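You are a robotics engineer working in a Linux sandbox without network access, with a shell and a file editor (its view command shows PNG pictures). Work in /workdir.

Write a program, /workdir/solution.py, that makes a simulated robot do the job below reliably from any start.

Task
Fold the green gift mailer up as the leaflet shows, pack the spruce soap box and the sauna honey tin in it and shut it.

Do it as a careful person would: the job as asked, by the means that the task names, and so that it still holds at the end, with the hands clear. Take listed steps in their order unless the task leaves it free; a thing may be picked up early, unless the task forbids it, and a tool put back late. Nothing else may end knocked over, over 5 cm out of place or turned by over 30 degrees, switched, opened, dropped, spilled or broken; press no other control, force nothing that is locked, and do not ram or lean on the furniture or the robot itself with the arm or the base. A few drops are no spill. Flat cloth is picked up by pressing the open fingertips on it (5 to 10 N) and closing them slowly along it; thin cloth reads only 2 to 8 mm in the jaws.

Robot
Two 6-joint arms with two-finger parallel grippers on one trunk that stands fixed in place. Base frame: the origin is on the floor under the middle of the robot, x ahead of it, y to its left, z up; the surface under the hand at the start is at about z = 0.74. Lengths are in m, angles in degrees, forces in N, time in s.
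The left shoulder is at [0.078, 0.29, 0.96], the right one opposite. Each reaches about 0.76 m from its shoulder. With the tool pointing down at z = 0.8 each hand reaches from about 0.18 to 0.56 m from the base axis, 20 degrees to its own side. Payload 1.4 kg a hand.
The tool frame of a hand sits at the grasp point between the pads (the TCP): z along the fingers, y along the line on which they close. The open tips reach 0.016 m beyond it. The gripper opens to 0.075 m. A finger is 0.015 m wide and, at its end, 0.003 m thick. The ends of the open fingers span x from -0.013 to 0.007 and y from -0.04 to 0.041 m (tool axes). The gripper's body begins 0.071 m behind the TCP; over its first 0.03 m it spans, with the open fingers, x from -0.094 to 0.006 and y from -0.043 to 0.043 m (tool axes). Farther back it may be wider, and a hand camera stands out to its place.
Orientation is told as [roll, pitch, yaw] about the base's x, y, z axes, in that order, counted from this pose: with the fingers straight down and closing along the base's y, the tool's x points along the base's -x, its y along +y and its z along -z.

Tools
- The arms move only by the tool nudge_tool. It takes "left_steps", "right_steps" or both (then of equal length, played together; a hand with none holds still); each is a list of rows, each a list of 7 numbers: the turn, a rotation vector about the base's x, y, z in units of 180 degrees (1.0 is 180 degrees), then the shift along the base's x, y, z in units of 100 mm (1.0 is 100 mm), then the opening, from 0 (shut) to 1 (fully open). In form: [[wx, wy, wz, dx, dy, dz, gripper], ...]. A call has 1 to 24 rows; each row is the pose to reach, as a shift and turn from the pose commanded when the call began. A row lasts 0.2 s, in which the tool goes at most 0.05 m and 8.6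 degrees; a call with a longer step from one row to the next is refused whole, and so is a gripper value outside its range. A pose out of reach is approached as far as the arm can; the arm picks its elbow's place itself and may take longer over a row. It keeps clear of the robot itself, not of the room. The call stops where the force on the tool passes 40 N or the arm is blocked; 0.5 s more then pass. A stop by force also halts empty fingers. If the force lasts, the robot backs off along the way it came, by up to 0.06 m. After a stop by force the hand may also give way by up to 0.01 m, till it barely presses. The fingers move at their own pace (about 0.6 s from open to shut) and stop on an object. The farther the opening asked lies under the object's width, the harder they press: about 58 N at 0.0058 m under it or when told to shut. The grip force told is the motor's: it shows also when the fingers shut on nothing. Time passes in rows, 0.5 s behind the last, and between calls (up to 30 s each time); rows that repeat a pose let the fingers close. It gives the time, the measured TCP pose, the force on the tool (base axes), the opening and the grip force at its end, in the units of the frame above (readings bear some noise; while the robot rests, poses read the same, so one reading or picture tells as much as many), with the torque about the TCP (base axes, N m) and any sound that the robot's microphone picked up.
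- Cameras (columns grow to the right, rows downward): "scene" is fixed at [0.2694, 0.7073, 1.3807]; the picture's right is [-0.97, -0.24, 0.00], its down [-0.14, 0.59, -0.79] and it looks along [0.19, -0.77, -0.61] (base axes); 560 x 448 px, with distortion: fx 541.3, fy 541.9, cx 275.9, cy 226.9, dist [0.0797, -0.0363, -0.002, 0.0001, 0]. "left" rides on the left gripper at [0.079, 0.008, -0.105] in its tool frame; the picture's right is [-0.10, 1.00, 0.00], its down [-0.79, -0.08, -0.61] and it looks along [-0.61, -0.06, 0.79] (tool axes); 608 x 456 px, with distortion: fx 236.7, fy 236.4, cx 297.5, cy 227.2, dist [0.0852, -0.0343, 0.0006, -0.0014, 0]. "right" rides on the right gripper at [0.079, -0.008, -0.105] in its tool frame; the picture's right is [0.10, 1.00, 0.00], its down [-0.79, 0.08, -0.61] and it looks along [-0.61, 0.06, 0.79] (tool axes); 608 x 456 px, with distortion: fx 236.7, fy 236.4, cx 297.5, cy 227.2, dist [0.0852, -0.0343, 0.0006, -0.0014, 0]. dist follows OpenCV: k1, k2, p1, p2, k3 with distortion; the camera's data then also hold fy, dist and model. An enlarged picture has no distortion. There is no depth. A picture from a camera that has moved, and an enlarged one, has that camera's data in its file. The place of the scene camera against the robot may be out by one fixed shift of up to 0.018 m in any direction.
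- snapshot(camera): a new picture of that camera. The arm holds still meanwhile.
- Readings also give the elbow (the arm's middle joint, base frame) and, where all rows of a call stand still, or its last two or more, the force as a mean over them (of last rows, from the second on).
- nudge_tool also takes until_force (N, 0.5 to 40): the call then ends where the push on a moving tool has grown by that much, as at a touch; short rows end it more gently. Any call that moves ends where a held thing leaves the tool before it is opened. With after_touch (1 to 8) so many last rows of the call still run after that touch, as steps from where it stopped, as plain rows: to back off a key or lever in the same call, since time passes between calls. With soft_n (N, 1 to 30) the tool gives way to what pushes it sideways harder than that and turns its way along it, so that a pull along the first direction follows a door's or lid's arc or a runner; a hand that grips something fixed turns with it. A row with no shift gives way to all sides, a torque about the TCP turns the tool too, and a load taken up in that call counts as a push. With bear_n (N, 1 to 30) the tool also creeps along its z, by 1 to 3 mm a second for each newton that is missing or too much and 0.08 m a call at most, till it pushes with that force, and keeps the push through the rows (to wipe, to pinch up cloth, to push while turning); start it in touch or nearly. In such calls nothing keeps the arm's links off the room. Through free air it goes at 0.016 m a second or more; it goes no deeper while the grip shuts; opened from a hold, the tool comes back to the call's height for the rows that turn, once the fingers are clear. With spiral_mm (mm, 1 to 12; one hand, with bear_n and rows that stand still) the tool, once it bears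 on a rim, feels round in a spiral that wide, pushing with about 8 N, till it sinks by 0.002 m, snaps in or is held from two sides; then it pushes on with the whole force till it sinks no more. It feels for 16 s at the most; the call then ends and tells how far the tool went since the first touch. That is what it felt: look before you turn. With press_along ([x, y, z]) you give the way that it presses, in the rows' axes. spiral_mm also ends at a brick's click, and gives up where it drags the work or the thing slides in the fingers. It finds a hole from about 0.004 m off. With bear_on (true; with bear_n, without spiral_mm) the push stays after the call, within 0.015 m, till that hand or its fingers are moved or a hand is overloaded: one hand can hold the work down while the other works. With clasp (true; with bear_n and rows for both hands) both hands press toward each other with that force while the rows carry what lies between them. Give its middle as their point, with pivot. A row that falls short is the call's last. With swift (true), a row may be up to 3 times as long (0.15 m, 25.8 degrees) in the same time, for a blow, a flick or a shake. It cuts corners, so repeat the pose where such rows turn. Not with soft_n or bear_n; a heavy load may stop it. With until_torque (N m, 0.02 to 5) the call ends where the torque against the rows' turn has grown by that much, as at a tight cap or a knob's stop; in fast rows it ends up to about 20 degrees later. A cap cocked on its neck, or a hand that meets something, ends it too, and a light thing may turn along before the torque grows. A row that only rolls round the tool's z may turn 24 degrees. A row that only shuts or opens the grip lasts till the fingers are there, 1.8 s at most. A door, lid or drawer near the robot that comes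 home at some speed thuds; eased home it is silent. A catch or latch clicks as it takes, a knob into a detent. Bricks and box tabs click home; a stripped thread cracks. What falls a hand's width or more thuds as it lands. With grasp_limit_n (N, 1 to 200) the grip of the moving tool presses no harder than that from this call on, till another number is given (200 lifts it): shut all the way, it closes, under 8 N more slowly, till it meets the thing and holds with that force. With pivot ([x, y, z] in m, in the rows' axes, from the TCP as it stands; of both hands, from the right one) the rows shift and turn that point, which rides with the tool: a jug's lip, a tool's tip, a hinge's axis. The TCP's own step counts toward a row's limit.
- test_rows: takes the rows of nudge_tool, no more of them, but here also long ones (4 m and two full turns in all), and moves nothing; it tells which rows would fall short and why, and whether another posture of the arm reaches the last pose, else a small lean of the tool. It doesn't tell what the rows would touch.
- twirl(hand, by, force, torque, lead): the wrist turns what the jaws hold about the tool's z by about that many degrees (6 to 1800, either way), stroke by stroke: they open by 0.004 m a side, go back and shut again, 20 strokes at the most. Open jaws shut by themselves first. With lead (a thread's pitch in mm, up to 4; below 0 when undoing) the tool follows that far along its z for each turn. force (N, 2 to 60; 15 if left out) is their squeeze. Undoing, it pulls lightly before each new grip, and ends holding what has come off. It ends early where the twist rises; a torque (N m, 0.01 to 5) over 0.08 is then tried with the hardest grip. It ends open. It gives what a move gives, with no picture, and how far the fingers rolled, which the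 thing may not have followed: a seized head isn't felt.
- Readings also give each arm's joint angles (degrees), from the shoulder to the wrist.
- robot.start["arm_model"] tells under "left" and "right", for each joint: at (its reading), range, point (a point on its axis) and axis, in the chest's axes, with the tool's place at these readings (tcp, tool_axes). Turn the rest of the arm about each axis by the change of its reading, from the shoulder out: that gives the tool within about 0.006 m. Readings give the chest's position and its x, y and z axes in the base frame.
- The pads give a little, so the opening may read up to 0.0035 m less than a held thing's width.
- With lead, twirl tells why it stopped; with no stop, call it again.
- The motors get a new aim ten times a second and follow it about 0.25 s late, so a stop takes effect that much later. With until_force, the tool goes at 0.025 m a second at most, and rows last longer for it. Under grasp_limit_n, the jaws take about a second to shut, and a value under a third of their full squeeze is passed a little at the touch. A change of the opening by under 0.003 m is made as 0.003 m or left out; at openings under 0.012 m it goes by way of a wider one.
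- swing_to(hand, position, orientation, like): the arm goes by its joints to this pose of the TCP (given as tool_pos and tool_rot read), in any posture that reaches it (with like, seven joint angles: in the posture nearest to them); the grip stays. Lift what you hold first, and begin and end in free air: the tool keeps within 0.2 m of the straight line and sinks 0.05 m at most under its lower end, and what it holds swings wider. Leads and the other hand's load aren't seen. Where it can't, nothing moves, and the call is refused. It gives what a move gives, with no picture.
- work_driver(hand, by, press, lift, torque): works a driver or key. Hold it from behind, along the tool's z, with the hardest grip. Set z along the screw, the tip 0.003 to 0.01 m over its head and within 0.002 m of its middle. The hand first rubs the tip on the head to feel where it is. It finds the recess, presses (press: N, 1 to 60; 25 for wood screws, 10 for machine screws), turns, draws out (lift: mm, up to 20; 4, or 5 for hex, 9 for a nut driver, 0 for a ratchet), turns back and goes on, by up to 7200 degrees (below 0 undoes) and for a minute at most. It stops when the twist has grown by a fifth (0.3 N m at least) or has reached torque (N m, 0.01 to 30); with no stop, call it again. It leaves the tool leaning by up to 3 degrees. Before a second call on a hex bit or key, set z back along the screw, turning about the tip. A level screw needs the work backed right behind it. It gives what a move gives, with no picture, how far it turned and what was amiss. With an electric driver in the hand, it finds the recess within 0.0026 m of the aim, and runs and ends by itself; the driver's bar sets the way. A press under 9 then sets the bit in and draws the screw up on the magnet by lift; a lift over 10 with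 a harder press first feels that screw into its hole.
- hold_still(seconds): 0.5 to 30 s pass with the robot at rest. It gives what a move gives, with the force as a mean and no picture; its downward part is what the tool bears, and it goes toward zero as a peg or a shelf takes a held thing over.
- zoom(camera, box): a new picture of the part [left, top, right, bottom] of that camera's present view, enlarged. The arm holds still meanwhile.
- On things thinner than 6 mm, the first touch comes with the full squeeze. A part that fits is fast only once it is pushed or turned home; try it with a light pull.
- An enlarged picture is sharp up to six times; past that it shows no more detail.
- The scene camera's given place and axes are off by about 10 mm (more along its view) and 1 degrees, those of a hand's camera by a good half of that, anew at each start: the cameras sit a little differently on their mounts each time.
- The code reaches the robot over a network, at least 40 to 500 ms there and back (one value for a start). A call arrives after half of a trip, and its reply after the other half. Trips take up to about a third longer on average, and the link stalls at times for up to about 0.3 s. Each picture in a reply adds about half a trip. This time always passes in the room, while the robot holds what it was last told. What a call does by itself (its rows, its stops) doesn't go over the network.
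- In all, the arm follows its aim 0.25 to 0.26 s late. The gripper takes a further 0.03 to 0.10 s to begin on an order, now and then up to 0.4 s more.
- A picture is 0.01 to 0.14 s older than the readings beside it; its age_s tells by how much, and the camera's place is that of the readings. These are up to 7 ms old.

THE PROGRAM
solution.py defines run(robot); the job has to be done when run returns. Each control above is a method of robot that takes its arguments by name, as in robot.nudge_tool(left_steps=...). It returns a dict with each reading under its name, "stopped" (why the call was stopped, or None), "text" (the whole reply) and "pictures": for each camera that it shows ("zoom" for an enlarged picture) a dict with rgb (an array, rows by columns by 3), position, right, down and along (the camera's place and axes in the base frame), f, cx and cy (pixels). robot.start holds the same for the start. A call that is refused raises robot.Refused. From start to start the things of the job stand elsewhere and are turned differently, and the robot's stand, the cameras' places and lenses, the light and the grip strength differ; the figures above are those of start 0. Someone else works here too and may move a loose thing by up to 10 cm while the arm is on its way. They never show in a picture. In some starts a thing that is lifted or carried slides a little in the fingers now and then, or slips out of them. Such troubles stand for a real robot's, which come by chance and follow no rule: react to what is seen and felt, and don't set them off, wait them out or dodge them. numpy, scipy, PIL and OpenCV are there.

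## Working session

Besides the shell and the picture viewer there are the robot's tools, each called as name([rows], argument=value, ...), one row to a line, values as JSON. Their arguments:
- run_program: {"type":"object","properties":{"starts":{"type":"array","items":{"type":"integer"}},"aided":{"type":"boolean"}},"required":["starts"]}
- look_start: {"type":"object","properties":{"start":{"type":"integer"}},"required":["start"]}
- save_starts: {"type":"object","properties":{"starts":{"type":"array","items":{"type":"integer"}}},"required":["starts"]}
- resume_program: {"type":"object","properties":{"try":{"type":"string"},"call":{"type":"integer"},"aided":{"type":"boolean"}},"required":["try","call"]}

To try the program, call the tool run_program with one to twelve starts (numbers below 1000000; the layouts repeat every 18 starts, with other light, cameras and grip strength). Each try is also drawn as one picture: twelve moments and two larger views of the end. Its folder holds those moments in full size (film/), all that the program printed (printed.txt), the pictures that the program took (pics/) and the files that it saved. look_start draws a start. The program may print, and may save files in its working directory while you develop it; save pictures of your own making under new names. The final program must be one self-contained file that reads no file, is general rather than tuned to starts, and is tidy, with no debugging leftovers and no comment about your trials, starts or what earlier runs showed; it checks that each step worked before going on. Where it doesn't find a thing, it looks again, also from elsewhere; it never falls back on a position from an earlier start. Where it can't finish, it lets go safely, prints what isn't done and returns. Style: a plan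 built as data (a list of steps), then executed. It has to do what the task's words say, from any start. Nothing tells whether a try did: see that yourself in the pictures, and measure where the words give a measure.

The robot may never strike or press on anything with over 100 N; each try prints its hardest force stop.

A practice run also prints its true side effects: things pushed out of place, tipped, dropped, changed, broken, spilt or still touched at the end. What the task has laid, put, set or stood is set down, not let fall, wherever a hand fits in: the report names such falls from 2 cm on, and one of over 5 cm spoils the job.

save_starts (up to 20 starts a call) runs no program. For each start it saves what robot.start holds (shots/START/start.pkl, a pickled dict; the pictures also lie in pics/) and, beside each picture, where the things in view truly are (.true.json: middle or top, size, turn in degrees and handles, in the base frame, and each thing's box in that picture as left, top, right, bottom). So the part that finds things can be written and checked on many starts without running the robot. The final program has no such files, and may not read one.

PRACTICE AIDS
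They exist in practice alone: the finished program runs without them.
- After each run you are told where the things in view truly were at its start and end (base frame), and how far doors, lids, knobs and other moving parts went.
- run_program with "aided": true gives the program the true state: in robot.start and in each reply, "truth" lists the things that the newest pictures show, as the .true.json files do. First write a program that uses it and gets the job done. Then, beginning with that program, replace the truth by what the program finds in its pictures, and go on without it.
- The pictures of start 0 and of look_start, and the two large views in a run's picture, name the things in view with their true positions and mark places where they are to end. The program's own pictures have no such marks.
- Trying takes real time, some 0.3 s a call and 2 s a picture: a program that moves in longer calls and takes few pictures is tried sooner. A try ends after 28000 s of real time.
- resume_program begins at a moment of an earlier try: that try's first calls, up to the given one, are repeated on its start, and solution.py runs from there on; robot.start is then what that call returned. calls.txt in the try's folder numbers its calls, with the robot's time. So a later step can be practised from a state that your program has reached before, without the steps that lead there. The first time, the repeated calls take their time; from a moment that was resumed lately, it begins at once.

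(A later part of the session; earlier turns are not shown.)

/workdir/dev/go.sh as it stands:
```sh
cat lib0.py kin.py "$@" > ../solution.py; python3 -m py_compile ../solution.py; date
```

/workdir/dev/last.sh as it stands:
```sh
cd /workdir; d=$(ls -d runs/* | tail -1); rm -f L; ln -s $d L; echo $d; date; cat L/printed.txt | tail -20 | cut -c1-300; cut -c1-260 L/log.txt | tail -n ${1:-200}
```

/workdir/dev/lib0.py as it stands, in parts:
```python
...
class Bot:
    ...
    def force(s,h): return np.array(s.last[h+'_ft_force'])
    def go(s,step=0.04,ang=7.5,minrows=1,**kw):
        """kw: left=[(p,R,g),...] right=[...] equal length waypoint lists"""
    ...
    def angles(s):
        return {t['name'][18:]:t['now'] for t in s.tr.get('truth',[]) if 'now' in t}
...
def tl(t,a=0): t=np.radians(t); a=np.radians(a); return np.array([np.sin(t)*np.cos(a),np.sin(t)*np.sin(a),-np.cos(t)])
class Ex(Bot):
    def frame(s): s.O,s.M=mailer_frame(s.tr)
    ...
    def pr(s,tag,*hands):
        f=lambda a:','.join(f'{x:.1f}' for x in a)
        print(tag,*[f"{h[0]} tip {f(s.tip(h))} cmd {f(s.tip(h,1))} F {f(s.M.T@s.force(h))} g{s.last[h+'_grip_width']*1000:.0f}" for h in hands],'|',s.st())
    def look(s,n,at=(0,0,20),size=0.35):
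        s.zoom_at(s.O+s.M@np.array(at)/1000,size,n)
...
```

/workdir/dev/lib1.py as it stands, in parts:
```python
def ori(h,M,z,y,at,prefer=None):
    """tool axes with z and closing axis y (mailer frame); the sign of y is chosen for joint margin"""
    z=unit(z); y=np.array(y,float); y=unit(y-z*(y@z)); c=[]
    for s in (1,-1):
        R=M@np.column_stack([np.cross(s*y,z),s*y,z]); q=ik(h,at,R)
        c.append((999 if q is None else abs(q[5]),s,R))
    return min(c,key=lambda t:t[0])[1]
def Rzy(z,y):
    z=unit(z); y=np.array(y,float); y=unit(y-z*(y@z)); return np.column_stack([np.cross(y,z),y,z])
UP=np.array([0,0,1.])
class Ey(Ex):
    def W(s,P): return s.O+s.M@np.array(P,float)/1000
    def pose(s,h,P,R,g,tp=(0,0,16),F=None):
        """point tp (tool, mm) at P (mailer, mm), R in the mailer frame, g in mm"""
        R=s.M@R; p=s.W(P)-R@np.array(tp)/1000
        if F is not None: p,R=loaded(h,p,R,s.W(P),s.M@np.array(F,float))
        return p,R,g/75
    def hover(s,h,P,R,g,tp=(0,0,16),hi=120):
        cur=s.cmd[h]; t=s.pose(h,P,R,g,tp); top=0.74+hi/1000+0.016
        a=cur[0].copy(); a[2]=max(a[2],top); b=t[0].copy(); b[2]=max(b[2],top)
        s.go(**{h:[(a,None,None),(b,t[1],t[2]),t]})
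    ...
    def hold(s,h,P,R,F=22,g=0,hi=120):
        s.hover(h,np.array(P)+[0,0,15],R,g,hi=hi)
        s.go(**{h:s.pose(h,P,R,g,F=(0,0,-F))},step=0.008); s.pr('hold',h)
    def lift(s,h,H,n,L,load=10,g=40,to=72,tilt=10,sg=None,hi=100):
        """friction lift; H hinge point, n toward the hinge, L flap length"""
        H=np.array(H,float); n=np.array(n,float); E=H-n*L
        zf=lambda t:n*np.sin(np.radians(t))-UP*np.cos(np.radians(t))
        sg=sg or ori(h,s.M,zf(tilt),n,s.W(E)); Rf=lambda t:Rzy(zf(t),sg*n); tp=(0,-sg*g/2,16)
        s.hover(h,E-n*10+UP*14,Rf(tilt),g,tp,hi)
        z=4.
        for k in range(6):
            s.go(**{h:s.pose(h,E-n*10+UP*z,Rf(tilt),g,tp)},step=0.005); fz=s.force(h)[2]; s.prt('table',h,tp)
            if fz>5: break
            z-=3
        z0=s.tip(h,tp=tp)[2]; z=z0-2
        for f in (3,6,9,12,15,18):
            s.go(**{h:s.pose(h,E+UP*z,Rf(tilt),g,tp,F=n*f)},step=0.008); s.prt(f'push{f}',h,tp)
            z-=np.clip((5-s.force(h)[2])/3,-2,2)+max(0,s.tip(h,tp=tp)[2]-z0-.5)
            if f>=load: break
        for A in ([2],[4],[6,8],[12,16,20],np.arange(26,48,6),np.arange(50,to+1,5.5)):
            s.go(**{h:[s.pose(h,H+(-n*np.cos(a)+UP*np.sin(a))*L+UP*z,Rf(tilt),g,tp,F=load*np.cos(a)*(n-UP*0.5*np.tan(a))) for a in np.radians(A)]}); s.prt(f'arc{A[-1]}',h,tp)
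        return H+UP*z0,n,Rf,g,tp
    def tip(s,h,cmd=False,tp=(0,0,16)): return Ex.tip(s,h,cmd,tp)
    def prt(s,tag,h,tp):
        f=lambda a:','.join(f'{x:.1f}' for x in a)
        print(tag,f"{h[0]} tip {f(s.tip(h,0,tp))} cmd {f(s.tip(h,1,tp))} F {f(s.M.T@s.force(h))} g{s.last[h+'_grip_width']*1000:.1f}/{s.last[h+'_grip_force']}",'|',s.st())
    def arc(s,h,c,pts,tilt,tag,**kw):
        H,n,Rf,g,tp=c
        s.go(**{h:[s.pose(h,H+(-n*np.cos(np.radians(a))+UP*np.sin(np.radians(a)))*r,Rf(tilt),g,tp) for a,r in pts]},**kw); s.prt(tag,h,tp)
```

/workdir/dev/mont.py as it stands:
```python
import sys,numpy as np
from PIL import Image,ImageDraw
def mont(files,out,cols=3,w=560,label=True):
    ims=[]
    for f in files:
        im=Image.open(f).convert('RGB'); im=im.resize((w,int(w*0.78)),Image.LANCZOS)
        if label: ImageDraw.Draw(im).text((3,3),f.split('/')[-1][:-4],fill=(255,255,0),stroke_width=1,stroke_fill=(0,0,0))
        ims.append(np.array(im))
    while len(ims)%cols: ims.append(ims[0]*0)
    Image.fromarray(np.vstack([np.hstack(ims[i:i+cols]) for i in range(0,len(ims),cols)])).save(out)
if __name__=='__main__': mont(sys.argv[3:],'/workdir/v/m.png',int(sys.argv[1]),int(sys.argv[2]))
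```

run_program(starts=[13], aided=true)

```text
start 13: the program ran to its end; ended at 34 s after 25 calls; force stops 0; side effects: gift box is still touched; picture: runs/018_start13/film.png
truly, at the start (base frame, m): green gift mailer middle [0.351, -0.133, 0.741], turned -106.0 degrees; spruce soap box middle [0.27, 0.183, 0.753], turned -91.0 degrees; green gift mailer inside top [0.355, -0.134, 0.743], turned -106.0 degrees; sauna honey tin middle [0.363, 0.175, 0.753], turned -101.0 degrees; green gift mailer front wall middle [0.27, -0.11, 0.741], turned to 0.0 degrees (shut 90.0, open 0.0); green gift mailer left front ear middle [0.3, -0.006, 0.741], turned to -0.0 degrees (shut 90.0, open 0.0); green gift mailer left outer wall middle [0.383, -0.018, 0.741], turned to -0.0 degrees (shut 90.0, open 0.0); green gift mailer back wall middle [0.432, -0.156, 0.741], turned to -0.0 degrees (shut 90.0, open 0.0); green gift mailer right front ear middle [0.241, -0.215, 0.741], turned to -0.0 degrees (shut 90.0, open 0.0); green gift mailer right outer wall middle [0.318, -0.247, 0.741], turned to -0.0 degrees (shut 90.0, open 0.0); green gift mailer left wall top middle [0.392, 0.014, 0.741], turned to 0.0 degrees (shut 90.0, open 0.0); green gift mailer left back ear middle [0.46, -0.051, 0.741], turned to 0.0 degrees (shut 90.0, open 0.0); small order tray middle [0.315, 0.179, 0.745], turned -95.0 degrees; green gift mailer right wall top middle [0.309, -0.28, 0.741], turned to 0.0 degrees (shut 90.0, open 0.0); green gift mailer right back ear middle [0.401, -0.26, 0.741], turned to 0.0 degrees (shut 90.0, open 0.0); green gift mailer left inner wall middle [0.401, 0.046, 0.741], turned to 0.0 degrees (shut 90.0, open 0.0)
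truly, at the end (base frame, m): green gift mailer middle [0.353, -0.132, 0.741], turned -107.0 degrees; spruce soap box middle [0.27, 0.183, 0.753], turned -91.0 degrees; green gift mailer inside top [0.357, -0.134, 0.743], turned -107.0 degrees; sauna honey tin middle [0.363, 0.175, 0.753], turned -101.0 degrees; green gift mailer back wall middle [0.434, -0.158, 0.741], turned to 0.0 degrees (shut 90.0, open 0.0); green gift mailer front wall middle [0.273, -0.107, 0.742], turned to 0.1 degrees (shut 90.0, open 0.0); green gift mailer left back ear middle [0.465, -0.053, 0.742], turned to 0.1 degrees (shut 90.0, open 0.0); green gift mailer left front ear middle [0.306, -0.004, 0.742], turned to 1.4 degrees (shut 90.0, open 0.0); green gift mailer right back ear middle [0.4, -0.261, 0.742], turned to 0.0 degrees (shut 90.0, open 0.0); green gift mailer lid middle [0.513, -0.182, 0.742], turned to 0.1 degrees (shut 90.0, open 0.0); green gift mailer left outer wall middle [0.389, -0.019, 0.742], turned to 0.2 degrees (shut 90.0, open 0.0); green gift mailer right outer wall middle [0.318, -0.246, 0.742], turned to 0.1 degrees (shut 90.0, open 0.0); green gift mailer left lid wing middle [0.543, -0.087, 0.742], turned to 0.0 degrees (shut 90.0, open 0.0); green gift mailer right lid wing middle [0.484, -0.277, 0.742], turned to 0.0 degrees (shut 90.0, open 0.0); green gift mailer left wall top middle [0.399, 0.014, 0.742], turned to -0.1 degrees (shut 90.0, open 0.0); green gift mailer right wall top middle [0.308, -0.278, 0.742], turned to -0.1 degrees (shut 90.0, open 0.0)
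truly, parts that move: green gift mailer front wall turns from 90 (shut) to 0 (open) degrees: 0 at the start, 0 to 10 on the way, 0.1 at the end; green gift mailer left front ear turns from 90 (shut) to 0 (open) degrees: -0 at the start, -0 to 1.4 on the way, 1.4 at the end; green gift mailer left outer wall turns from 90 (shut) to 0 (open) degrees: -0 at the start, -0 to 1.1 on the way, 0.2 at the end; green gift mailer back wall turns from 90 (shut) to 0 (open) degrees: -0 at the start, -0 to 5.7 on the way, 0 at the end; green gift mailer right front ear turns from 90 (shut) to 0 (open) degrees: -0 at the start, -0 to -0 on the way, 0 at the end; green gift mailer right outer wall turns from 90 (shut) to 0 (open) degrees: -0 at the start, -0 to 1.1 on the way, 0.1 at the end; green gift mailer left wall top turns from 90 (shut) to 0 (open) degrees: 0 at the start, -0.1 to 0 on the way, -0.1 at the end; green gift mailer left back ear turns from 90 (shut) to 0 (open) degrees: 0 at the start, 0 to 0.1 on the way, 0.1 at the end
```

```bash
cd /workdir; sh dev/last.sh; python3 dev/mont.py 3 500 L/a?.png
```

```text
runs/018_start13
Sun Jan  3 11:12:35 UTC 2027
hold r tip 45.4,5.8,1.2 cmd 54.2,-1.6,-17.3 F 3.0,0.8,28.5 g0 |  M[0 0 1] y-106 t0
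table l tip -127.2,34.4,6.5 cmd -124.0,35.0,4.0 F -2.0,-0.3,5.6 g39.1/0.1 |  M[0 0 1] y-106 t0
push3 l tip -109.9,34.8,8.0 cmd -104.9,36.1,6.8 F -4.0,4.1,0.7 g39.1/0.8 |  M[0 0 1] y-106 t0
push6 l tip -109.1,35.5,7.4 cmd -95.9,37.2,7.0 F -3.9,0.3,2.6 g39.3/1.6 |  M[0 0 1] y-106 t0
push9 l tip -108.0,36.1,7.4 cmd -87.0,38.4,8.8 F -7.4,2.8,4.1 g39.6/2.2 |  M[0 0 2] y-106 t0
push12 l tip -107.1,36.6,7.6 cmd -78.2,39.6,11.4 F -7.9,-2.3,3.8 g39.8/3.5 |  M[0 0 1] y-106 t0
push15 l tip -104.0,38.8,7.6 cmd -69.6,41.0,13.9 F -12.9,1.5,2.9 g39.8/4.8 |  M[1 0 2] y-106 t0
arc2 l tip -104.1,38.8,7.8 cmd -69.8,41.0,14.5 F -10.0,-2.1,3.6 g39.8/4.1 |  M[1 0 2] y-106 t0
arc4 l tip -104.2,38.7,8.1 cmd -69.9,41.0,16.3 F -6.7,-5.8,4.3 g39.8/4.1 |  M[1 0 2] y-106 t0
arc8 l tip -103.9,38.6,8.9 cmd -70.2,41.0,19.8 F -6.7,-4.1,-1.4 g39.8/4.5 |  M[1 0 2] y-106 t0
arc20 l tip -102.7,39.4,17.8 cmd -70.6,41.0,29.5 F -9.0,-2.9,-3.2 g39.8/4.4 | B=1 F=6 M[2 1 2] y-107 t1
arc44 l tip -99.4,41.4,35.7 cmd -69.0,39.7,44.4 F -9.5,-1.8,-2.0 g39.8/4.1 | B=6 F=10 lo=1 ro=1 M[3 1 7] y-107 t6
arc72.0 l tip -62.4,36.1,53.4 cmd -64.0,36.8,52.0 F -4.2,4.1,0.0 g39.1/0.1 | lfe=1 M[3 2 1] y-107 t0
slide l tip -56.6,35.3,46.3 cmd -57.3,35.0,44.4 F -4.1,4.0,0.4 g39.1/0.1 | lfe=1 M[2 2 1] y-107 t0
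135 l tip -26.3,32.7,35.8 cmd -27.1,35.0,33.4 F -3.9,3.2,0.1 g39.1/0.0 | lfe=1 M[2 2 1] y-107 t0
175 l tip -18.8,33.8,11.2 cmd -16.1,35.0,9.9 F -5.1,3.2,1.5 g39.1/0.0 | lfe=1 M[2 2 1] y-107 t0
182 l tip -18.6,33.8,9.8 cmd -16.0,35.0,5.2 F -0.4,-1.4,7.6 g39.1/0.0 | lfe=1 M[2 2 1] y-107 t0
back l tip -74.5,37.9,36.8 cmd -73.0,35.0,39.5 F 3.9,-3.8,-0.7 g39.1/0.0 | lfe=1 M[2 2 1] y-107 t0
free l tip -51.3,32.6,88.7 cmd -53.4,35.0,93.6 F -0.2,0.0,-1.5 g39 r tip 46.9,6.7,1.0 cmd 54.2,-1.6,-17.3 F 3.3,0.3,28.2 g0 | lfe=1 M[2 2 1] y-107 t0
```

```bash
cd /workdir/dev; cat > e4.py <<'E'
def run(robot):
    b=Ey(robot); b.frame()
    b.go(left=(np.array([.30,.2,.95]),None,None))
    z=tl(35,140); Rh=Rzy(z,np.array([1,0,0])*ori('right',b.M,z,[1,0,0],b.W([40,20,0])))
    b.hold('right',[12,20,3],Rh,25)
    c=b.lift('left',[-54,40,0],[1,0,0],60,load=12,tilt=12)
    b.look('a1',(-40,0,20),0.4)
    b.arc('left',c,[(78,50),(85,42)],12,'slide')
    for a in (95,105,115,105,95,85,70,55,40): b.arc('left',c,[(a,42)],12,f'{a}',minrows=2)
    b.look('a2',(-40,0,20),0.4)
E
sed -i 's/for A in (\[2\],\[4\],\[6,8\],\[12,16,20\],np.arange(26,48,6),np.arange(50,to+1,5.5)):/for A in ([3,6,9],[12,16,20],[25,30],[35,40],[45,50],[55,60],[66,72]):/' lib1.py; sh go.sh lib1.py e4.py
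```

```text
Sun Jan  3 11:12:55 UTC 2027
```

run_program(starts=[13], aided=true)

```text
start 13: the program ran to its end; ended at 36 s after 29 calls; force stops 0; side effects: gift box is still touched; picture: runs/019_start13/film.png
truly, at the start (base frame, m): green gift mailer middle [0.351, -0.133, 0.741], turned -106.0 degrees; spruce soap box middle [0.27, 0.183, 0.753], turned -91.0 degrees; green gift mailer inside top [0.355, -0.134, 0.743], turned -106.0 degrees; sauna honey tin middle [0.363, 0.175, 0.753], turned -101.0 degrees; green gift mailer front wall middle [0.27, -0.11, 0.741], turned to 0.0 degrees (shut 90.0, open 0.0); green gift mailer left front ear middle [0.3, -0.006, 0.741], turned to -0.0 degrees (shut 90.0, open 0.0); green gift mailer left outer wall middle [0.383, -0.018, 0.741], turned to -0.0 degrees (shut 90.0, open 0.0); green gift mailer back wall middle [0.432, -0.156, 0.741], turned to -0.0 degrees (shut 90.0, open 0.0); green gift mailer right front ear middle [0.241, -0.215, 0.741], turned to -0.0 degrees (shut 90.0, open 0.0); green gift mailer right outer wall middle [0.318, -0.247, 0.741], turned to -0.0 degrees (shut 90.0, open 0.0); green gift mailer left wall top middle [0.392, 0.014, 0.741], turned to 0.0 degrees (shut 90.0, open 0.0); green gift mailer left back ear middle [0.46, -0.051, 0.741], turned to 0.0 degrees (shut 90.0, open 0.0); small order tray middle [0.315, 0.179, 0.745], turned -95.0 degrees; green gift mailer right wall top middle [0.309, -0.28, 0.741], turned to 0.0 degrees (shut 90.0, open 0.0); green gift mailer right back ear middle [0.401, -0.26, 0.741], turned to 0.0 degrees (shut 90.0, open 0.0); green gift mailer left inner wall middle [0.401, 0.046, 0.741], turned to 0.0 degrees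 (shut 90.0, open 0.0)
truly, at the end (base frame, m): green gift mailer middle [0.351, -0.133, 0.741], turned -106.0 degrees; spruce soap box middle [0.27, 0.183, 0.753], turned -91.0 degrees; green gift mailer inside top [0.354, -0.134, 0.743], turned -106.0 degrees; sauna honey tin middle [0.363, 0.175, 0.753], turned -101.0 degrees; green gift mailer back wall middle [0.432, -0.156, 0.741], turned to 0.0 degrees (shut 90.0, open 0.0); green gift mailer left front ear middle [0.3, -0.006, 0.742], turned to -0.0 degrees (shut 90.0, open 0.0); green gift mailer front wall middle [0.27, -0.11, 0.742], turned to 0.0 degrees (shut 90.0, open 0.0); green gift mailer left outer wall middle [0.383, -0.018, 0.741], turned to 0.0 degrees (shut 90.0, open 0.0); green gift mailer left back ear middle [0.46, -0.051, 0.741], turned to 0.0 degrees (shut 90.0, open 0.0); green gift mailer right outer wall middle [0.318, -0.247, 0.741], turned to 0.0 degrees (shut 90.0, open 0.0); green gift mailer left wall top middle [0.392, 0.014, 0.742], turned to -0.0 degrees (shut 90.0, open 0.0); green gift mailer right back ear middle [0.401, -0.26, 0.741], turned to 0.0 degrees (shut 90.0, open 0.0); green gift mailer lid middle [0.512, -0.178, 0.741], turned to -0.0 degrees (shut 90.0, open 0.0); green gift mailer right front ear middle [0.241, -0.215, 0.742], turned to -0.0 degrees (shut 90.0, open 0.0); green gift mailer left inner wall middle [0.401, 0.046, 0.742], turned to -0.0 degrees (shut 90.0, open 0.0); green gift mailer right wall top middle [0.309, -0.28, 0.742], turned to -0.0 degrees (shut 90.0, open 0.0)
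truly, parts that move: green gift mailer front wall turns from 90 (shut) to 0 (open) degrees: 0 at the start, 0 to 7.7 on the way, 0 at the end; green gift mailer left front ear turns from 90 (shut) to 0 (open) degrees: -0 at the start, -0 to -0 on the way, -0 at the end; green gift mailer left outer wall turns from 90 (shut) to 0 (open) degrees: -0 at the start, -0 to -0 on the way, 0 at the end; green gift mailer back wall turns from 90 (shut) to 0 (open) degrees: -0 at the start, -0 to -0 on the way, 0 at the end; green gift mailer right front ear turns from 90 (shut) to 0 (open) degrees: -0 at the start, -0 to -0 on the way, -0 at the end; green gift mailer right outer wall turns from 90 (shut) to 0 (open) degrees: -0 at the start, -0 to -0 on the way, 0 at the end; green gift mailer left wall top turns from 90 (shut) to 0 (open) degrees: 0 at the start, 0 to 0 on the way, -0 at the end; green gift mailer left back ear turns from 90 (shut) to 0 (open) degrees: 0 at the start, 0 to 0 on the way, 0 at the end
```

```bash
cd /workdir; sh dev/last.sh; python3 dev/mont.py 2 500 L/a?.png
```

```text
runs/019_start13
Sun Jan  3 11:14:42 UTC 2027
hold r tip 11.8,11.0,1.1 cmd 25.8,0.3,-18.9 F 4.7,1.7,30.4 g0 |  M[0 0 1] y-106 t0
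table l tip -127.3,39.9,6.9 cmd -124.0,40.0,4.0 F 0.5,-0.4,3.1 g39.1/0.2 |  M[0 0 1] y-106 t0
table l tip -127.2,40.4,6.1 cmd -124.0,40.0,1.0 F -3.7,2.0,8.9 g39.1/0.0 |  M[0 0 1] y-106 t0
push3 l tip -114.7,41.5,7.2 cmd -105.1,41.0,6.6 F -4.4,2.9,3.5 g39.3/0.6 |  M[0 0 1] y-106 t0
push6 l tip -113.6,42.1,7.5 cmd -96.2,42.1,8.4 F -2.3,-6.5,7.2 g39.6/1.9 |  M[0 0 1] y-106 t0
push9 l tip -107.9,43.3,8.0 cmd -87.5,43.2,11.4 F -4.6,-5.1,5.5 g39.6/2.5 |  M[0 0 1] y-106 t0
push12 l tip -106.9,43.1,7.9 cmd -78.9,44.4,13.6 F -11.6,1.3,1.5 g39.8/3.8 |  M[0 0 1] y-106 t0
arc9 l tip -106.6,42.8,9.2 cmd -79.4,44.5,19.4 F -7.0,-3.2,-3.0 g39.8/4.1 |  M[0 0 1] y-106 t0
arc20 l tip -106.0,43.5,18.2 cmd -79.1,44.4,28.8 F -7.7,-2.1,-2.1 g39.8/3.9 | F=8 M[0 0 1] y-106 t0
arc30 l tip -78.3,44.8,33.1 cmd -78.1,44.2,36.3 F -0.7,-0.9,-2.7 g39.1/0.0 |  M[0 0 1] y-106 t0
arc40 l tip -75.6,44.7,40.4 cmd -76.3,43.7,42.7 F -1.3,0.4,-3.2 g39.1/0.0 |  M[0 0 1] y-106 t0
arc50 l tip -71.9,43.6,47.8 cmd -73.8,43.1,47.8 F -2.1,2.1,-0.5 g39.1/0.1 |  M[0 0 1] y-106 t0
arc60 l tip -68.6,42.1,53.4 cmd -70.7,42.4,51.5 F -3.6,4.2,0.8 g39.1/0.0 |  M[0 0 1] y-106 t0
arc72 l tip -63.9,40.9,56.4 cmd -66.3,41.3,54.0 F -3.6,3.8,0.6 g39.1/0.1 |  M[0 0 1] y-106 t0
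slide l tip -56.3,40.2,50.1 cmd -57.7,40.0,48.0 F -3.8,3.0,0.9 g39.1/0.1 |  M[0 0 1] y-106 t0
95 l tip -49.3,39.1,49.8 cmd -50.3,40.0,48.0 F -4.2,3.1,0.7 g39.1/0.1 |  M[0 0 1] y-106 t0
105 l tip -41.5,39.6,48.7 cmd -43.1,40.0,46.7 F -3.1,3.2,0.1 g39.1/0.1 |  M[0 0 1] y-106 t0
115 l tip -35.8,38.8,45.9 cmd -36.3,40.0,44.2 F -4.4,3.6,1.4 g39.1/0.1 |  M[0 0 1] y-106 t0
105 l tip -42.8,42.0,44.5 cmd -43.1,40.0,46.7 F 4.3,-4.1,-0.4 g39.1/0.0 |  M[0 0 1] y-106 t0
95 l tip -50.7,42.5,45.2 cmd -50.3,40.0,48.0 F 4.2,-3.7,-1.7 g39.1/0.1 |  M[0 0 1] y-106 t0
85 l tip -58.0,43.0,45.6 cmd -57.7,40.0,48.0 F 4.2,-3.8,-1.4 g39.1/0.0 |  M[0 0 1] y-106 t0
70 l tip -69.9,43.5,43.8 cmd -68.4,40.0,45.6 F 4.0,-3.9,-1.6 g39.1/0.1 |  M[0 0 1] y-106 t0
55 l tip -80.2,43.1,38.7 cmd -78.1,40.0,40.5 F 4.2,-4.4,-1.1 g39.1/0.1 |  M[0 0 1] y-106 t0
40 l tip -88.5,42.4,30.9 cmd -86.2,40.0,33.1 F 2.5,-4.1,-1.8 g39.1/0.0 |  M[0 0 1] y-106 t0
```

```bash
cd /workdir/dev; sed -i 's/for f in (3,6,9,12,15,18):/for f in (4,8,12,16,20,24):/; s/for A in (\[3,6,9\],\[12,16,20\],\[25,30\],\[35,40\],\[45,50\],\[55,60\],\[66,72\]):/for A in ([3,6,10,15,20,26],[33,40],[47,54],[60,66,72]):/; s/z-=np.clip((5-s.force/z-=np.clip((7-s.force/' lib1.py; sed -i 's/load=12/load=20/' e4.py; sh go.sh lib1.py e4.py
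```

```text
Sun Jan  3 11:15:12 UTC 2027
```

resume_program(try="019_start13", call=0, aided=true)

```text
refused: call: 1 to 29 in that try
```

```bash
cd /workdir; sh dev/last.sh; python3 dev/mont.py 2 500 L/a?.png
```

```text
runs/019_start13
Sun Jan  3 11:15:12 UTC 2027
hold r tip 11.8,11.0,1.1 cmd 25.8,0.3,-18.9 F 4.7,1.7,30.4 g0 |  M[0 0 1] y-106 t0
table l tip -127.3,39.9,6.9 cmd -124.0,40.0,4.0 F 0.5,-0.4,3.1 g39.1/0.2 |  M[0 0 1] y-106 t0
table l tip -127.2,40.4,6.1 cmd -124.0,40.0,1.0 F -3.7,2.0,8.9 g39.1/0.0 |  M[0 0 1] y-106 t0
push3 l tip -114.7,41.5,7.2 cmd -105.1,41.0,6.6 F -4.4,2.9,3.5 g39.3/0.6 |  M[0 0 1] y-106 t0
push6 l tip -113.6,42.1,7.5 cmd -96.2,42.1,8.4 F -2.3,-6.5,7.2 g39.6/1.9 |  M[0 0 1] y-106 t0
push9 l tip -107.9,43.3,8.0 cmd -87.5,43.2,11.4 F -4.6,-5.1,5.5 g39.6/2.5 |  M[0 0 1] y-106 t0
push12 l tip -106.9,43.1,7.9 cmd -78.9,44.4,13.6 F -11.6,1.3,1.5 g39.8/3.8 |  M[0 0 1] y-106 t0
arc9 l tip -106.6,42.8,9.2 cmd -79.4,44.5,19.4 F -7.0,-3.2,-3.0 g39.8/4.1 |  M[0 0 1] y-106 t0
arc20 l tip -106.0,43.5,18.2 cmd -79.1,44.4,28.8 F -7.7,-2.1,-2.1 g39.8/3.9 | F=8 M[0 0 1] y-106 t0
arc30 l tip -78.3,44.8,33.1 cmd -78.1,44.2,36.3 F -0.7,-0.9,-2.7 g39.1/0.0 |  M[0 0 1] y-106 t0
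arc40 l tip -75.6,44.7,40.4 cmd -76.3,43.7,42.7 F -1.3,0.4,-3.2 g39.1/0.0 |  M[0 0 1] y-106 t0
arc50 l tip -71.9,43.6,47.8 cmd -73.8,43.1,47.8 F -2.1,2.1,-0.5 g39.1/0.1 |  M[0 0 1] y-106 t0
arc60 l tip -68.6,42.1,53.4 cmd -70.7,42.4,51.5 F -3.6,4.2,0.8 g39.1/0.0 |  M[0 0 1] y-106 t0
arc72 l tip -63.9,40.9,56.4 cmd -66.3,41.3,54.0 F -3.6,3.8,0.6 g39.1/0.1 |  M[0 0 1] y-106 t0
slide l tip -56.3,40.2,50.1 cmd -57.7,40.0,48.0 F -3.8,3.0,0.9 g39.1/0.1 |  M[0 0 1] y-106 t0
95 l tip -49.3,39.1,49.8 cmd -50.3,40.0,48.0 F -4.2,3.1,0.7 g39.1/0.1 |  M[0 0 1] y-106 t0
105 l tip -41.5,39.6,48.7 cmd -43.1,40.0,46.7 F -3.1,3.2,0.1 g39.1/0.1 |  M[0 0 1] y-106 t0
115 l tip -35.8,38.8,45.9 cmd -36.3,40.0,44.2 F -4.4,3.6,1.4 g39.1/0.1 |  M[0 0 1] y-106 t0
105 l tip -42.8,42.0,44.5 cmd -43.1,40.0,46.7 F 4.3,-4.1,-0.4 g39.1/0.0 |  M[0 0 1] y-106 t0
95 l tip -50.7,42.5,45.2 cmd -50.3,40.0,48.0 F 4.2,-3.7,-1.7 g39.1/0.1 |  M[0 0 1] y-106 t0
85 l tip -58.0,43.0,45.6 cmd -57.7,40.0,48.0 F 4.2,-3.8,-1.4 g39.1/0.0 |  M[0 0 1] y-106 t0
70 l tip -69.9,43.5,43.8 cmd -68.4,40.0,45.6 F 4.0,-3.9,-1.6 g39.1/0.1 |  M[0 0 1] y-106 t0
55 l tip -80.2,43.1,38.7 cmd -78.1,40.0,40.5 F 4.2,-4.4,-1.1 g39.1/0.1 |  M[0 0 1] y-106 t0
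40 l tip -88.5,42.4,30.9 cmd -86.2,40.0,33.1 F 2.5,-4.1,-1.8 g39.1/0.0 |  M[0 0 1] y-106 t0
```

run_program(starts=[13,11], aided=true)

```text
start 13: the program ran to its end; ended at 35 s after 27 calls; force stops 0; side effects: gift box is still touched; picture: runs/020_start13/film.png
truly, at the start (base frame, m): green gift mailer middle [0.351, -0.133, 0.741], turned -106.0 degrees; spruce soap box middle [0.27, 0.183, 0.753], turned -91.0 degrees; green gift mailer inside top [0.355, -0.134, 0.743], turned -106.0 degrees; sauna honey tin middle [0.363, 0.175, 0.753], turned -101.0 degrees; green gift mailer front wall middle [0.27, -0.11, 0.741], turned to 0.0 degrees (shut 90.0, open 0.0); green gift mailer left front ear middle [0.3, -0.006, 0.741], turned to -0.0 degrees (shut 90.0, open 0.0); green gift mailer left outer wall middle [0.383, -0.018, 0.741], turned to -0.0 degrees (shut 90.0, open 0.0); green gift mailer back wall middle [0.432, -0.156, 0.741], turned to -0.0 degrees (shut 90.0, open 0.0); green gift mailer right front ear middle [0.241, -0.215, 0.741], turned to -0.0 degrees (shut 90.0, open 0.0); green gift mailer right outer wall middle [0.318, -0.247, 0.741], turned to -0.0 degrees (shut 90.0, open 0.0); green gift mailer left wall top middle [0.392, 0.014, 0.741], turned to 0.0 degrees (shut 90.0, open 0.0); green gift mailer left back ear middle [0.46, -0.051, 0.741], turned to 0.0 degrees (shut 90.0, open 0.0); small order tray middle [0.315, 0.179, 0.745], turned -95.0 degrees; green gift mailer right wall top middle [0.309, -0.28, 0.741], turned to 0.0 degrees (shut 90.0, open 0.0); green gift mailer right back ear middle [0.401, -0.26, 0.741], turned to 0.0 degrees (shut 90.0, open 0.0); green gift mailer left inner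 wall middle [0.401, 0.046, 0.741], turned to 0.0 degrees (shut 90.0, open 0.0)
truly, at the end (base frame, m): green gift mailer middle [0.355, -0.133, 0.741], turned -108.0 degrees; spruce soap box middle [0.27, 0.183, 0.753], turned -91.0 degrees; green gift mailer inside top [0.358, -0.134, 0.743], turned -108.0 degrees; sauna honey tin middle [0.363, 0.175, 0.753], turned -101.0 degrees; green gift mailer front wall middle [0.275, -0.107, 0.742], turned to 0.1 degrees (shut 90.0, open 0.0); green gift mailer back wall middle [0.435, -0.159, 0.742], turned to 0.0 degrees (shut 90.0, open 0.0); green gift mailer left front ear middle [0.309, -0.004, 0.742], turned to 0.0 degrees (shut 90.0, open 0.0); green gift mailer left outer wall middle [0.391, -0.02, 0.742], turned to 0.1 degrees (shut 90.0, open 0.0); green gift mailer left back ear middle [0.467, -0.055, 0.742], turned to 0.1 degrees (shut 90.0, open 0.0); green gift mailer right outer wall middle [0.318, -0.246, 0.742], turned to 0.1 degrees (shut 90.0, open 0.0); green gift mailer right back ear middle [0.401, -0.262, 0.742], turned to 0.0 degrees (shut 90.0, open 0.0); green gift mailer left wall top middle [0.401, 0.013, 0.742], turned to -0.0 degrees (shut 90.0, open 0.0); green gift mailer lid middle [0.514, -0.184, 0.742], turned to -0.0 degrees (shut 90.0, open 0.0); green gift mailer right front ear middle [0.242, -0.211, 0.742], turned to 0.0 degrees (shut 90.0, open 0.0); green gift mailer right wall top middle [0.308, -0.279, 0.742], turned to 0.0 degrees (shut 90.0, open 0.0); green gift mailer left inner wall middle [0.412, 0.044, 0.742], turned to -0.0 degrees (shut 90.0, open 0.0)
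truly, parts that move: green gift mailer front wall turns from 90 (shut) to 0 (open) degrees: 0 at the start, 0 to 12.4 on the way, 0.1 at the end; green gift mailer left front ear turns from 90 (shut) to 0 (open) degrees: -0 at the start, -0 to -0 on the way, 0 at the end; green gift mailer left outer wall turns from 90 (shut) to 0 (open) degrees: -0 at the start, -0 to 0.1 on the way, 0.1 at the end; green gift mailer back wall turns from 90 (shut) to 0 (open) degrees: -0 at the start, -0 to -0 on the way, 0 at the end; green gift mailer right front ear turns from 90 (shut) to 0 (open) degrees: -0 at the start, -0 to -0 on the way, 0 at the end; green gift mailer right outer wall turns from 90 (shut) to 0 (open) degrees: -0 at the start, -0 to 0.1 on the way, 0.1 at the end; green gift mailer left wall top turns from 90 (shut) to 0 (open) degrees: 0 at the start, 0 to 0 on the way, -0 at the end; green gift mailer left back ear turns from 90 (shut) to 0 (open) degrees: 0 at the start, 0 to 0.1 on the way, 0.1 at the end

start 11: the program ran to its end; ended at 38 s after 28 calls; force stops 0; side effects: gift box is still touched; picture: runs/020_start11/film.png
truly, at the start (base frame, m): green gift mailer middle [0.372, -0.132, 0.741], turned -99.0 degrees; spruce soap box middle [0.311, 0.17, 0.753], turned -54.0 degrees; green gift mailer inside top [0.376, -0.132, 0.743], turned -99.0 degrees; sauna honey tin middle [0.39, 0.219, 0.753], turned -64.0 degrees; green gift mailer front wall middle [0.289, -0.118, 0.741], turned to 0.0 degrees (shut 90.0, open 0.0); green gift mailer right outer wall middle [0.352, -0.249, 0.741], turned to -0.0 degrees (shut 90.0, open 0.0); green gift mailer back wall middle [0.455, -0.146, 0.741], turned to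 -0.0 degrees (shut 90.0, open 0.0); green gift mailer right front ear middle [0.272, -0.225, 0.741], turned to -0.0 degrees (shut 90.0, open 0.0); green gift mailer right back ear middle [0.436, -0.253, 0.741], turned to 0.0 degrees (shut 90.0, open 0.0); green gift mailer right wall top middle [0.346, -0.282, 0.741], turned to 0.0 degrees (shut 90.0, open 0.0); green gift mailer left outer wall middle [0.391, -0.014, 0.741], turned to -0.0 degrees (shut 90.0, open 0.0); green gift mailer right inner wall middle [0.341, -0.315, 0.741], turned to 0.0 degrees (shut 90.0, open 0.0); green gift mailer left front ear middle [0.308, -0.011, 0.741], turned to -0.0 degrees (shut 90.0, open 0.0); small order tray middle [0.349, 0.193, 0.745], turned -58.0 degrees; green gift mailer left back ear middle [0.472, -0.038, 0.741], turned to 0.0 degrees (shut 90.0, open 0.0); green gift mailer lid middle [0.537, -0.159, 0.741], turned to -0.0 degrees (shut 90.0, open 0.0)
truly, at the end (base frame, m): green gift mailer middle [0.38, -0.132, 0.741], turned -103.0 degrees; spruce soap box middle [0.311, 0.17, 0.753], turned -54.0 degrees; green gift mailer inside top [0.384, -0.133, 0.743], turned -103.0 degrees; sauna honey tin middle [0.39, 0.219, 0.753], turned -64.0 degrees; green gift mailer front wall middle [0.298, -0.113, 0.743], turned to 3.3 degrees (shut 90.0, open 0.0); green gift mailer back wall middle [0.462, -0.152, 0.742], turned to 0.0 degrees (shut 90.0, open 0.0); green gift mailer left front ear middle [0.325, -0.007, 0.743], turned to 0.0 degrees (shut 90.0, open 0.0); green gift mailer left outer wall middle [0.408, -0.017, 0.742], turned to 0.1 degrees (shut 90.0, open 0.0); green gift mailer left back ear middle [0.486, -0.046, 0.742], turned to 0.1 degrees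 (shut 90.0, open 0.0); green gift mailer right outer wall middle [0.352, -0.248, 0.742], turned to 0.1 degrees (shut 90.0, open 0.0); green gift mailer right back ear middle [0.436, -0.258, 0.742], turned to 0.1 degrees (shut 90.0, open 0.0); green gift mailer left wall top middle [0.416, 0.016, 0.742], turned to -0.0 degrees (shut 90.0, open 0.0); green gift mailer lid middle [0.543, -0.171, 0.742], turned to -0.0 degrees (shut 90.0, open 0.0); green gift mailer right front ear middle [0.274, -0.219, 0.743], turned to 0.0 degrees (shut 90.0, open 0.0); green gift mailer right wall top middle [0.344, -0.281, 0.742], turned to 0.0 degrees (shut 90.0, open 0.0); green gift mailer left inner wall middle [0.423, 0.049, 0.742], turned to -0.0 degrees (shut 90.0, open 0.0)
truly, parts that move: green gift mailer front wall turns from 90 (shut) to 0 (open) degrees: 0 at the start, 0 to 20.2 on the way, 3.3 at the end; green gift mailer right outer wall turns from 90 (shut) to 0 (open) degrees: -0 at the start, -0 to 0.1 on the way, 0.1 at the end; green gift mailer back wall turns from 90 (shut) to 0 (open) degrees: -0 at the start, -0 to -0 on the way, 0 at the end; green gift mailer right front ear turns from 90 (shut) to 0 (open) degrees: -0 at the start, -0 to -0 on the way, 0 at the end; green gift mailer right back ear turns from 90 (shut) to 0 (open) degrees: 0 at the start, 0 to 0.1 on the way, 0.1 at the end; green gift mailer right wall top turns from 90 (shut) to 0 (open) degrees: 0 at the start, 0 to 0 on the way, 0 at the end; green gift mailer left outer wall turns from 90 (shut) to 0 (open) degrees: -0 at the start, -0 to 0.1 on the way, 0.1 at the end; green gift mailer right inner wall turns from 90 (shut) to 0 (open) degrees: 0 at the start, 0 to 0 on the way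, 0 at the end
```

```bash
cd /workdir; for d in $(ls -d runs/* | tail -2); do echo $d; cut -c1-200 $d/log.txt | grep -v table; done
```

```text
runs/020_start11
hold r tip 12.5,13.0,1.0 cmd 24.0,1.9,-19.9 F 3.5,0.8,25.4 g0 |  M[0 0 1] y-99 t0
   ! left  row 15 (row 15: the arm would meet the other arm; short by 0.019 m and 6.0 degrees)
push4 l tip -116.6,43.0,3.0 cmd -101.8,41.5,3.8 F -8.0,3.5,4.9 g40.5/2.4 |  M[0 0 1] y-99 t0
push8 l tip -115.6,46.3,3.2 cmd -89.7,43.2,6.9 F -10.5,1.7,2.8 g40.6/4.1 |  M[0 0 1] y-99 t0
push12 l tip -114.7,48.7,3.4 cmd -77.9,45.1,9.7 F -12.2,1.3,3.1 g40.9/5.3 |  M[0 0 1] y-100 t0
push16 l tip -108.6,54.8,4.0 cmd -66.3,47.1,12.9 F -12.6,-0.7,1.2 g41.1/6.4 |  M[3 0 1] y-101 t0
push20 l tip -103.8,59.4,3.7 cmd -55.0,49.2,15.4 F -17.9,5.2,3.9 g41.3/7.0 |  M[6 1 1] y-103 t0
arc26 l tip -99.1,60.0,16.7 cmd -58.0,48.9,32.6 F -12.9,0.8,-3.1 g41.1/5.9 | F=11 M[8 1 1] y-103 t0
arc40 l tip -96.9,60.2,26.4 cmd -59.2,47.8,39.3 F -11.6,-1.1,-0.9 g41.1/6.5 | F=20 M[8 1 1] y-103 t0
arc54 l tip -54.3,44.3,44.7 cmd -60.2,46.0,43.3 F -1.9,4.1,0.5 g40.0/0.0 | F=3 M[8 1 1] y-103 t0
arc72 l tip -54.8,41.3,46.4 cmd -61.2,43.1,44.7 F -3.9,4.3,1.1 g40.0/0.1 | F=3 M[8 1 1] y-103 t0
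slide l tip -53.3,39.5,45.2 cmd -57.7,40.0,44.4 F -3.7,4.7,0.3 g40.0/0.0 | F=3 M[8 1 1] y-103 t0
95 l tip -45.6,38.7,46.1 cmd -50.3,40.0,44.4 F -3.6,4.7,0.4 g40.0/0.1 | F=3 M[8 1 1] y-103 t0
105 l tip -39.0,38.0,44.8 cmd -43.1,40.0,43.1 F -3.8,3.9,1.7 g40.0/0.1 | F=3 M[8 1 1] y-103 t0
115 l tip -30.9,39.0,42.1 cmd -36.3,40.0,40.6 F -4.7,4.7,-0.2 g40.0/0.0 | F=3 M[8 1 1] y-103 t0
105 l tip -39.2,41.7,39.4 cmd -43.1,40.0,43.1 F 3.6,-5.0,-1.9 g40.0/0.0 | F=3 M[8 1 1] y-103 t0
95 l tip -47.0,42.6,41.4 cmd -50.3,40.0,44.4 F 3.4,-4.7,-1.5 g40.0/0.2 | F=3 M[8 1 1] y-103 t0
85 l tip -55.3,42.8,41.4 cmd -57.7,40.0,44.4 F 4.0,-4.5,-1.4 g40.0/0.1 | F=3 M[8 1 1] y-103 t0
70 l tip -66.1,42.2,39.5 cmd -68.4,40.0,42.0 F 4.3,-4.1,-2.3 g40.0/0.0 | F=3 M[8 1 1] y-103 t0
55 l tip -76.2,42.5,34.4 cmd -78.1,40.0,37.0 F 3.2,-4.2,-1.2 g40.0/0.0 | F=3 M[8 1 1] y-103 t0
40 l tip -84.9,42.4,26.5 cmd -86.2,40.0,29.5 F 3.6,-4.6,-1.3 g40.0/0.0 | F=3 M[8 1 1] y-103 t0
runs/020_start13
hold r tip 11.8,10.6,1.2 cmd 25.8,0.3,-18.9 F 5.1,0.7,30.0 g0 |  M[0 0 1] y-106 t0
push4 l tip -109.8,41.7,7.5 cmd -102.1,41.3,7.6 F -4.6,3.0,2.4 g39.3/0.8 |  M[0 0 1] y-106 t0
push8 l tip -108.4,42.5,7.6 cmd -90.4,42.8,9.3 F -4.1,-3.1,4.0 g39.6/2.9 |  M[0 0 1] y-106 t0
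push12 l tip -106.9,43.1,7.7 cmd -78.9,44.4,11.9 F -11.9,1.6,4.3 g39.8/4.8 |  M[0 0 1] y-106 t0
push16 l tip -105.9,43.7,7.8 cmd -67.6,46.2,15.1 F -9.3,-7.1,8.0 g40.0/4.6 |  M[0 0 1] y-106 t0
push20 l tip -104.8,44.4,8.1 cmd -56.7,48.1,19.8 F -12.2,-7.2,9.7 g40.3/6.2 |  M[0 0 1] y-106 t0
arc26 l tip -98.1,48.1,23.2 cmd -59.8,47.7,38.2 F -10.9,-3.3,-4.2 g40.0/5.7 | F=12 M[4 1 1] y-108 t0
arc40 l tip -61.8,45.5,42.2 cmd -60.9,46.6,44.9 F -0.8,1.6,-1.0 g39.1/0.2 |  M[4 1 1] y-108 t0
arc54 l tip -59.6,44.4,50.4 cmd -61.7,44.9,48.9 F -2.5,3.2,-0.3 g39.1/0.1 |  M[4 1 1] y-108 t0
arc72 l tip -59.0,40.9,52.8 cmd -62.2,42.2,50.2 F -3.7,4.7,1.2 g39.1/0.1 |  M[4 1 1] y-108 t0
slide l tip -55.8,40.0,50.3 cmd -57.7,40.0,48.1 F -4.1,3.9,0.0 g39.1/0.1 |  M[4 1 1] y-108 t0
95 l tip -48.5,39.6,50.2 cmd -50.3,40.0,48.1 F -4.0,3.9,0.5 g39.1/0.1 |  M[4 1 1] y-108 t0
105 l tip -41.0,39.5,48.8 cmd -43.1,40.0,46.8 F -3.7,3.1,0.0 g39.1/0.0 |  M[4 1 1] y-108 t0
115 l tip -36.0,39.3,46.0 cmd -36.3,40.0,44.3 F -4.6,2.6,1.3 g39.1/0.1 |  M[4 1 1] y-108 t0
105 l tip -42.7,42.4,44.0 cmd -43.1,40.0,46.8 F 3.6,-3.0,-1.3 g39.1/0.0 |  M[4 1 1] y-108 t0
95 l tip -50.4,43.0,45.7 cmd -50.3,40.0,48.1 F 3.5,-3.7,-0.9 g39.1/0.2 |  M[4 1 1] y-108 t0
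85 l tip -58.5,42.2,46.3 cmd -57.7,40.0,48.1 F 4.8,-3.8,-0.9 g39.1/0.1 |  M[4 1 1] y-108 t0
70 l tip -68.9,41.7,42.8 cmd -68.4,40.0,45.7 F 5.0,-4.3,-0.7 g39.1/0.0 |  M[4 1 1] y-108 t0
55 l tip -78.9,42.2,39.2 cmd -78.1,40.0,40.6 F 3.0,-2.4,-0.9 g39.1/0.1 |  M[4 1 1] y-108 t0
40 l tip -87.5,42.7,31.4 cmd -86.2,40.0,33.2 F 3.5,-3.4,-1.9 g39.1/0.2 |  M[4 1 1] y-108 t0
```

```bash
cd /workdir/dev; python3 - <<'E'
s=open('lib1.py').read()
a=s.index("    def lift("); b=s.index("    def tip(")
s=s[:a]+'''    def lift(s,h,H,n,L,load=10,g=40,A=(15,30,45,60),tilt=10,sg=None,hi=100,a0=0):
        """friction lift; H hinge point, n toward the hinge, L flap length"""
        H=np.array(H,float); n=np.array(n,float); E=H-n*L
        zf=lambda t:n*np.sin(np.radians(t))-UP*np.cos(np.radians(t))
        sg=sg or ori(h,s.M,zf(tilt),n,s.W(E)); Rf=lambda t:Rzy(zf(t),sg*n); tp=(0,-sg*g/2,16)
        s.hover(h,E-n*10+UP*14,Rf(tilt),g,tp,hi)
        z=2.
        for k in range(6):
            s.go(**{h:s.pose(h,E-n*10+UP*z,Rf(tilt),g,tp)},step=0.005); fz=s.force(h)[2]
            if fz>5: break
            z-=3
        z0=s.tip(h,tp=tp)[2]; z=z0-2; s.prt('table',h,tp)
        for f in np.linspace(0,load,4)[1:]:
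            s.go(**{h:s.pose(h,E+UP*z,Rf(tilt),g,tp,F=n*f)},step=0.008)
            z-=np.clip((5-s.force(h)[2])/3,-2,2)+max(0,s.tip(h,tp=tp)[2]-z0-1)
        s.prt(f'push{f}',h,tp)
        s.go(**{h:[s.pose(h,H+(-n*np.cos(a)+UP*np.sin(a))*L+UP*z0,Rf(tilt),g,tp,F=load*np.cos(a)*n) for a in np.radians(A)]},step=0.05,ang=8.5); s.prt(f'arc{A[-1]}',h,tp)
        return H+UP*z0,n,Rf,g,tp
'''+s[b:]
open('lib1.py','w').write(s)
E
cat > e4.py <<'E'
def run(robot):
    b=Ey(robot); b.frame()
    b.go(left=(np.array([.30,.2,.95]),None,None))
    z=tl(35,150); Rh=Rzy(z,np.array([1,0,0])*ori('right',b.M,z,[1,0,0],b.W([40,20,0])))
    b.hold('right',[15,25,3],Rh,27)
    v=0 if b.O[0]<0.36 else 1 if b.O[0]<0.38 else 2
    A=[(20,40,60),range(5,61,5),(20,40,60)][v]; tilt=[12,12,-3][v]
    c=b.lift('left',[-54,40,0],[1,0,0],60,load=14,tilt=tilt,A=A,hi=40)
    b.look('a1',(-40,0,20),0.4)
    b.go(left=[b.pose('left',[-125,40,45],c[2](tilt),40,c[4])]); b.pr('off','left')
    if b.angles()['front wall']<12:
        c=b.lift('left',[-54,40,0],[1,0,0],60,load=8,tilt=20,A=A,hi=30)
        b.go(left=[b.pose('left',[-125,40,45],c[2](tilt),40,c[4])]); b.pr('off','left')
E
sh go.sh lib1.py e4.py; cat > last.sh <<'E'
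cd /workdir; p=$(ls -d runs/* | tail -1 | sed 's/_start.*//'); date
for d in ${p}_*; do rm -f L; ln -s $d L; echo $d; tail -8 $d/printed.txt | cut -c1-300; cut -c1-240 $d/log.txt | tail -n ${1:-200}; done
E
```

```text
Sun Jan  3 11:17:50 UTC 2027
```

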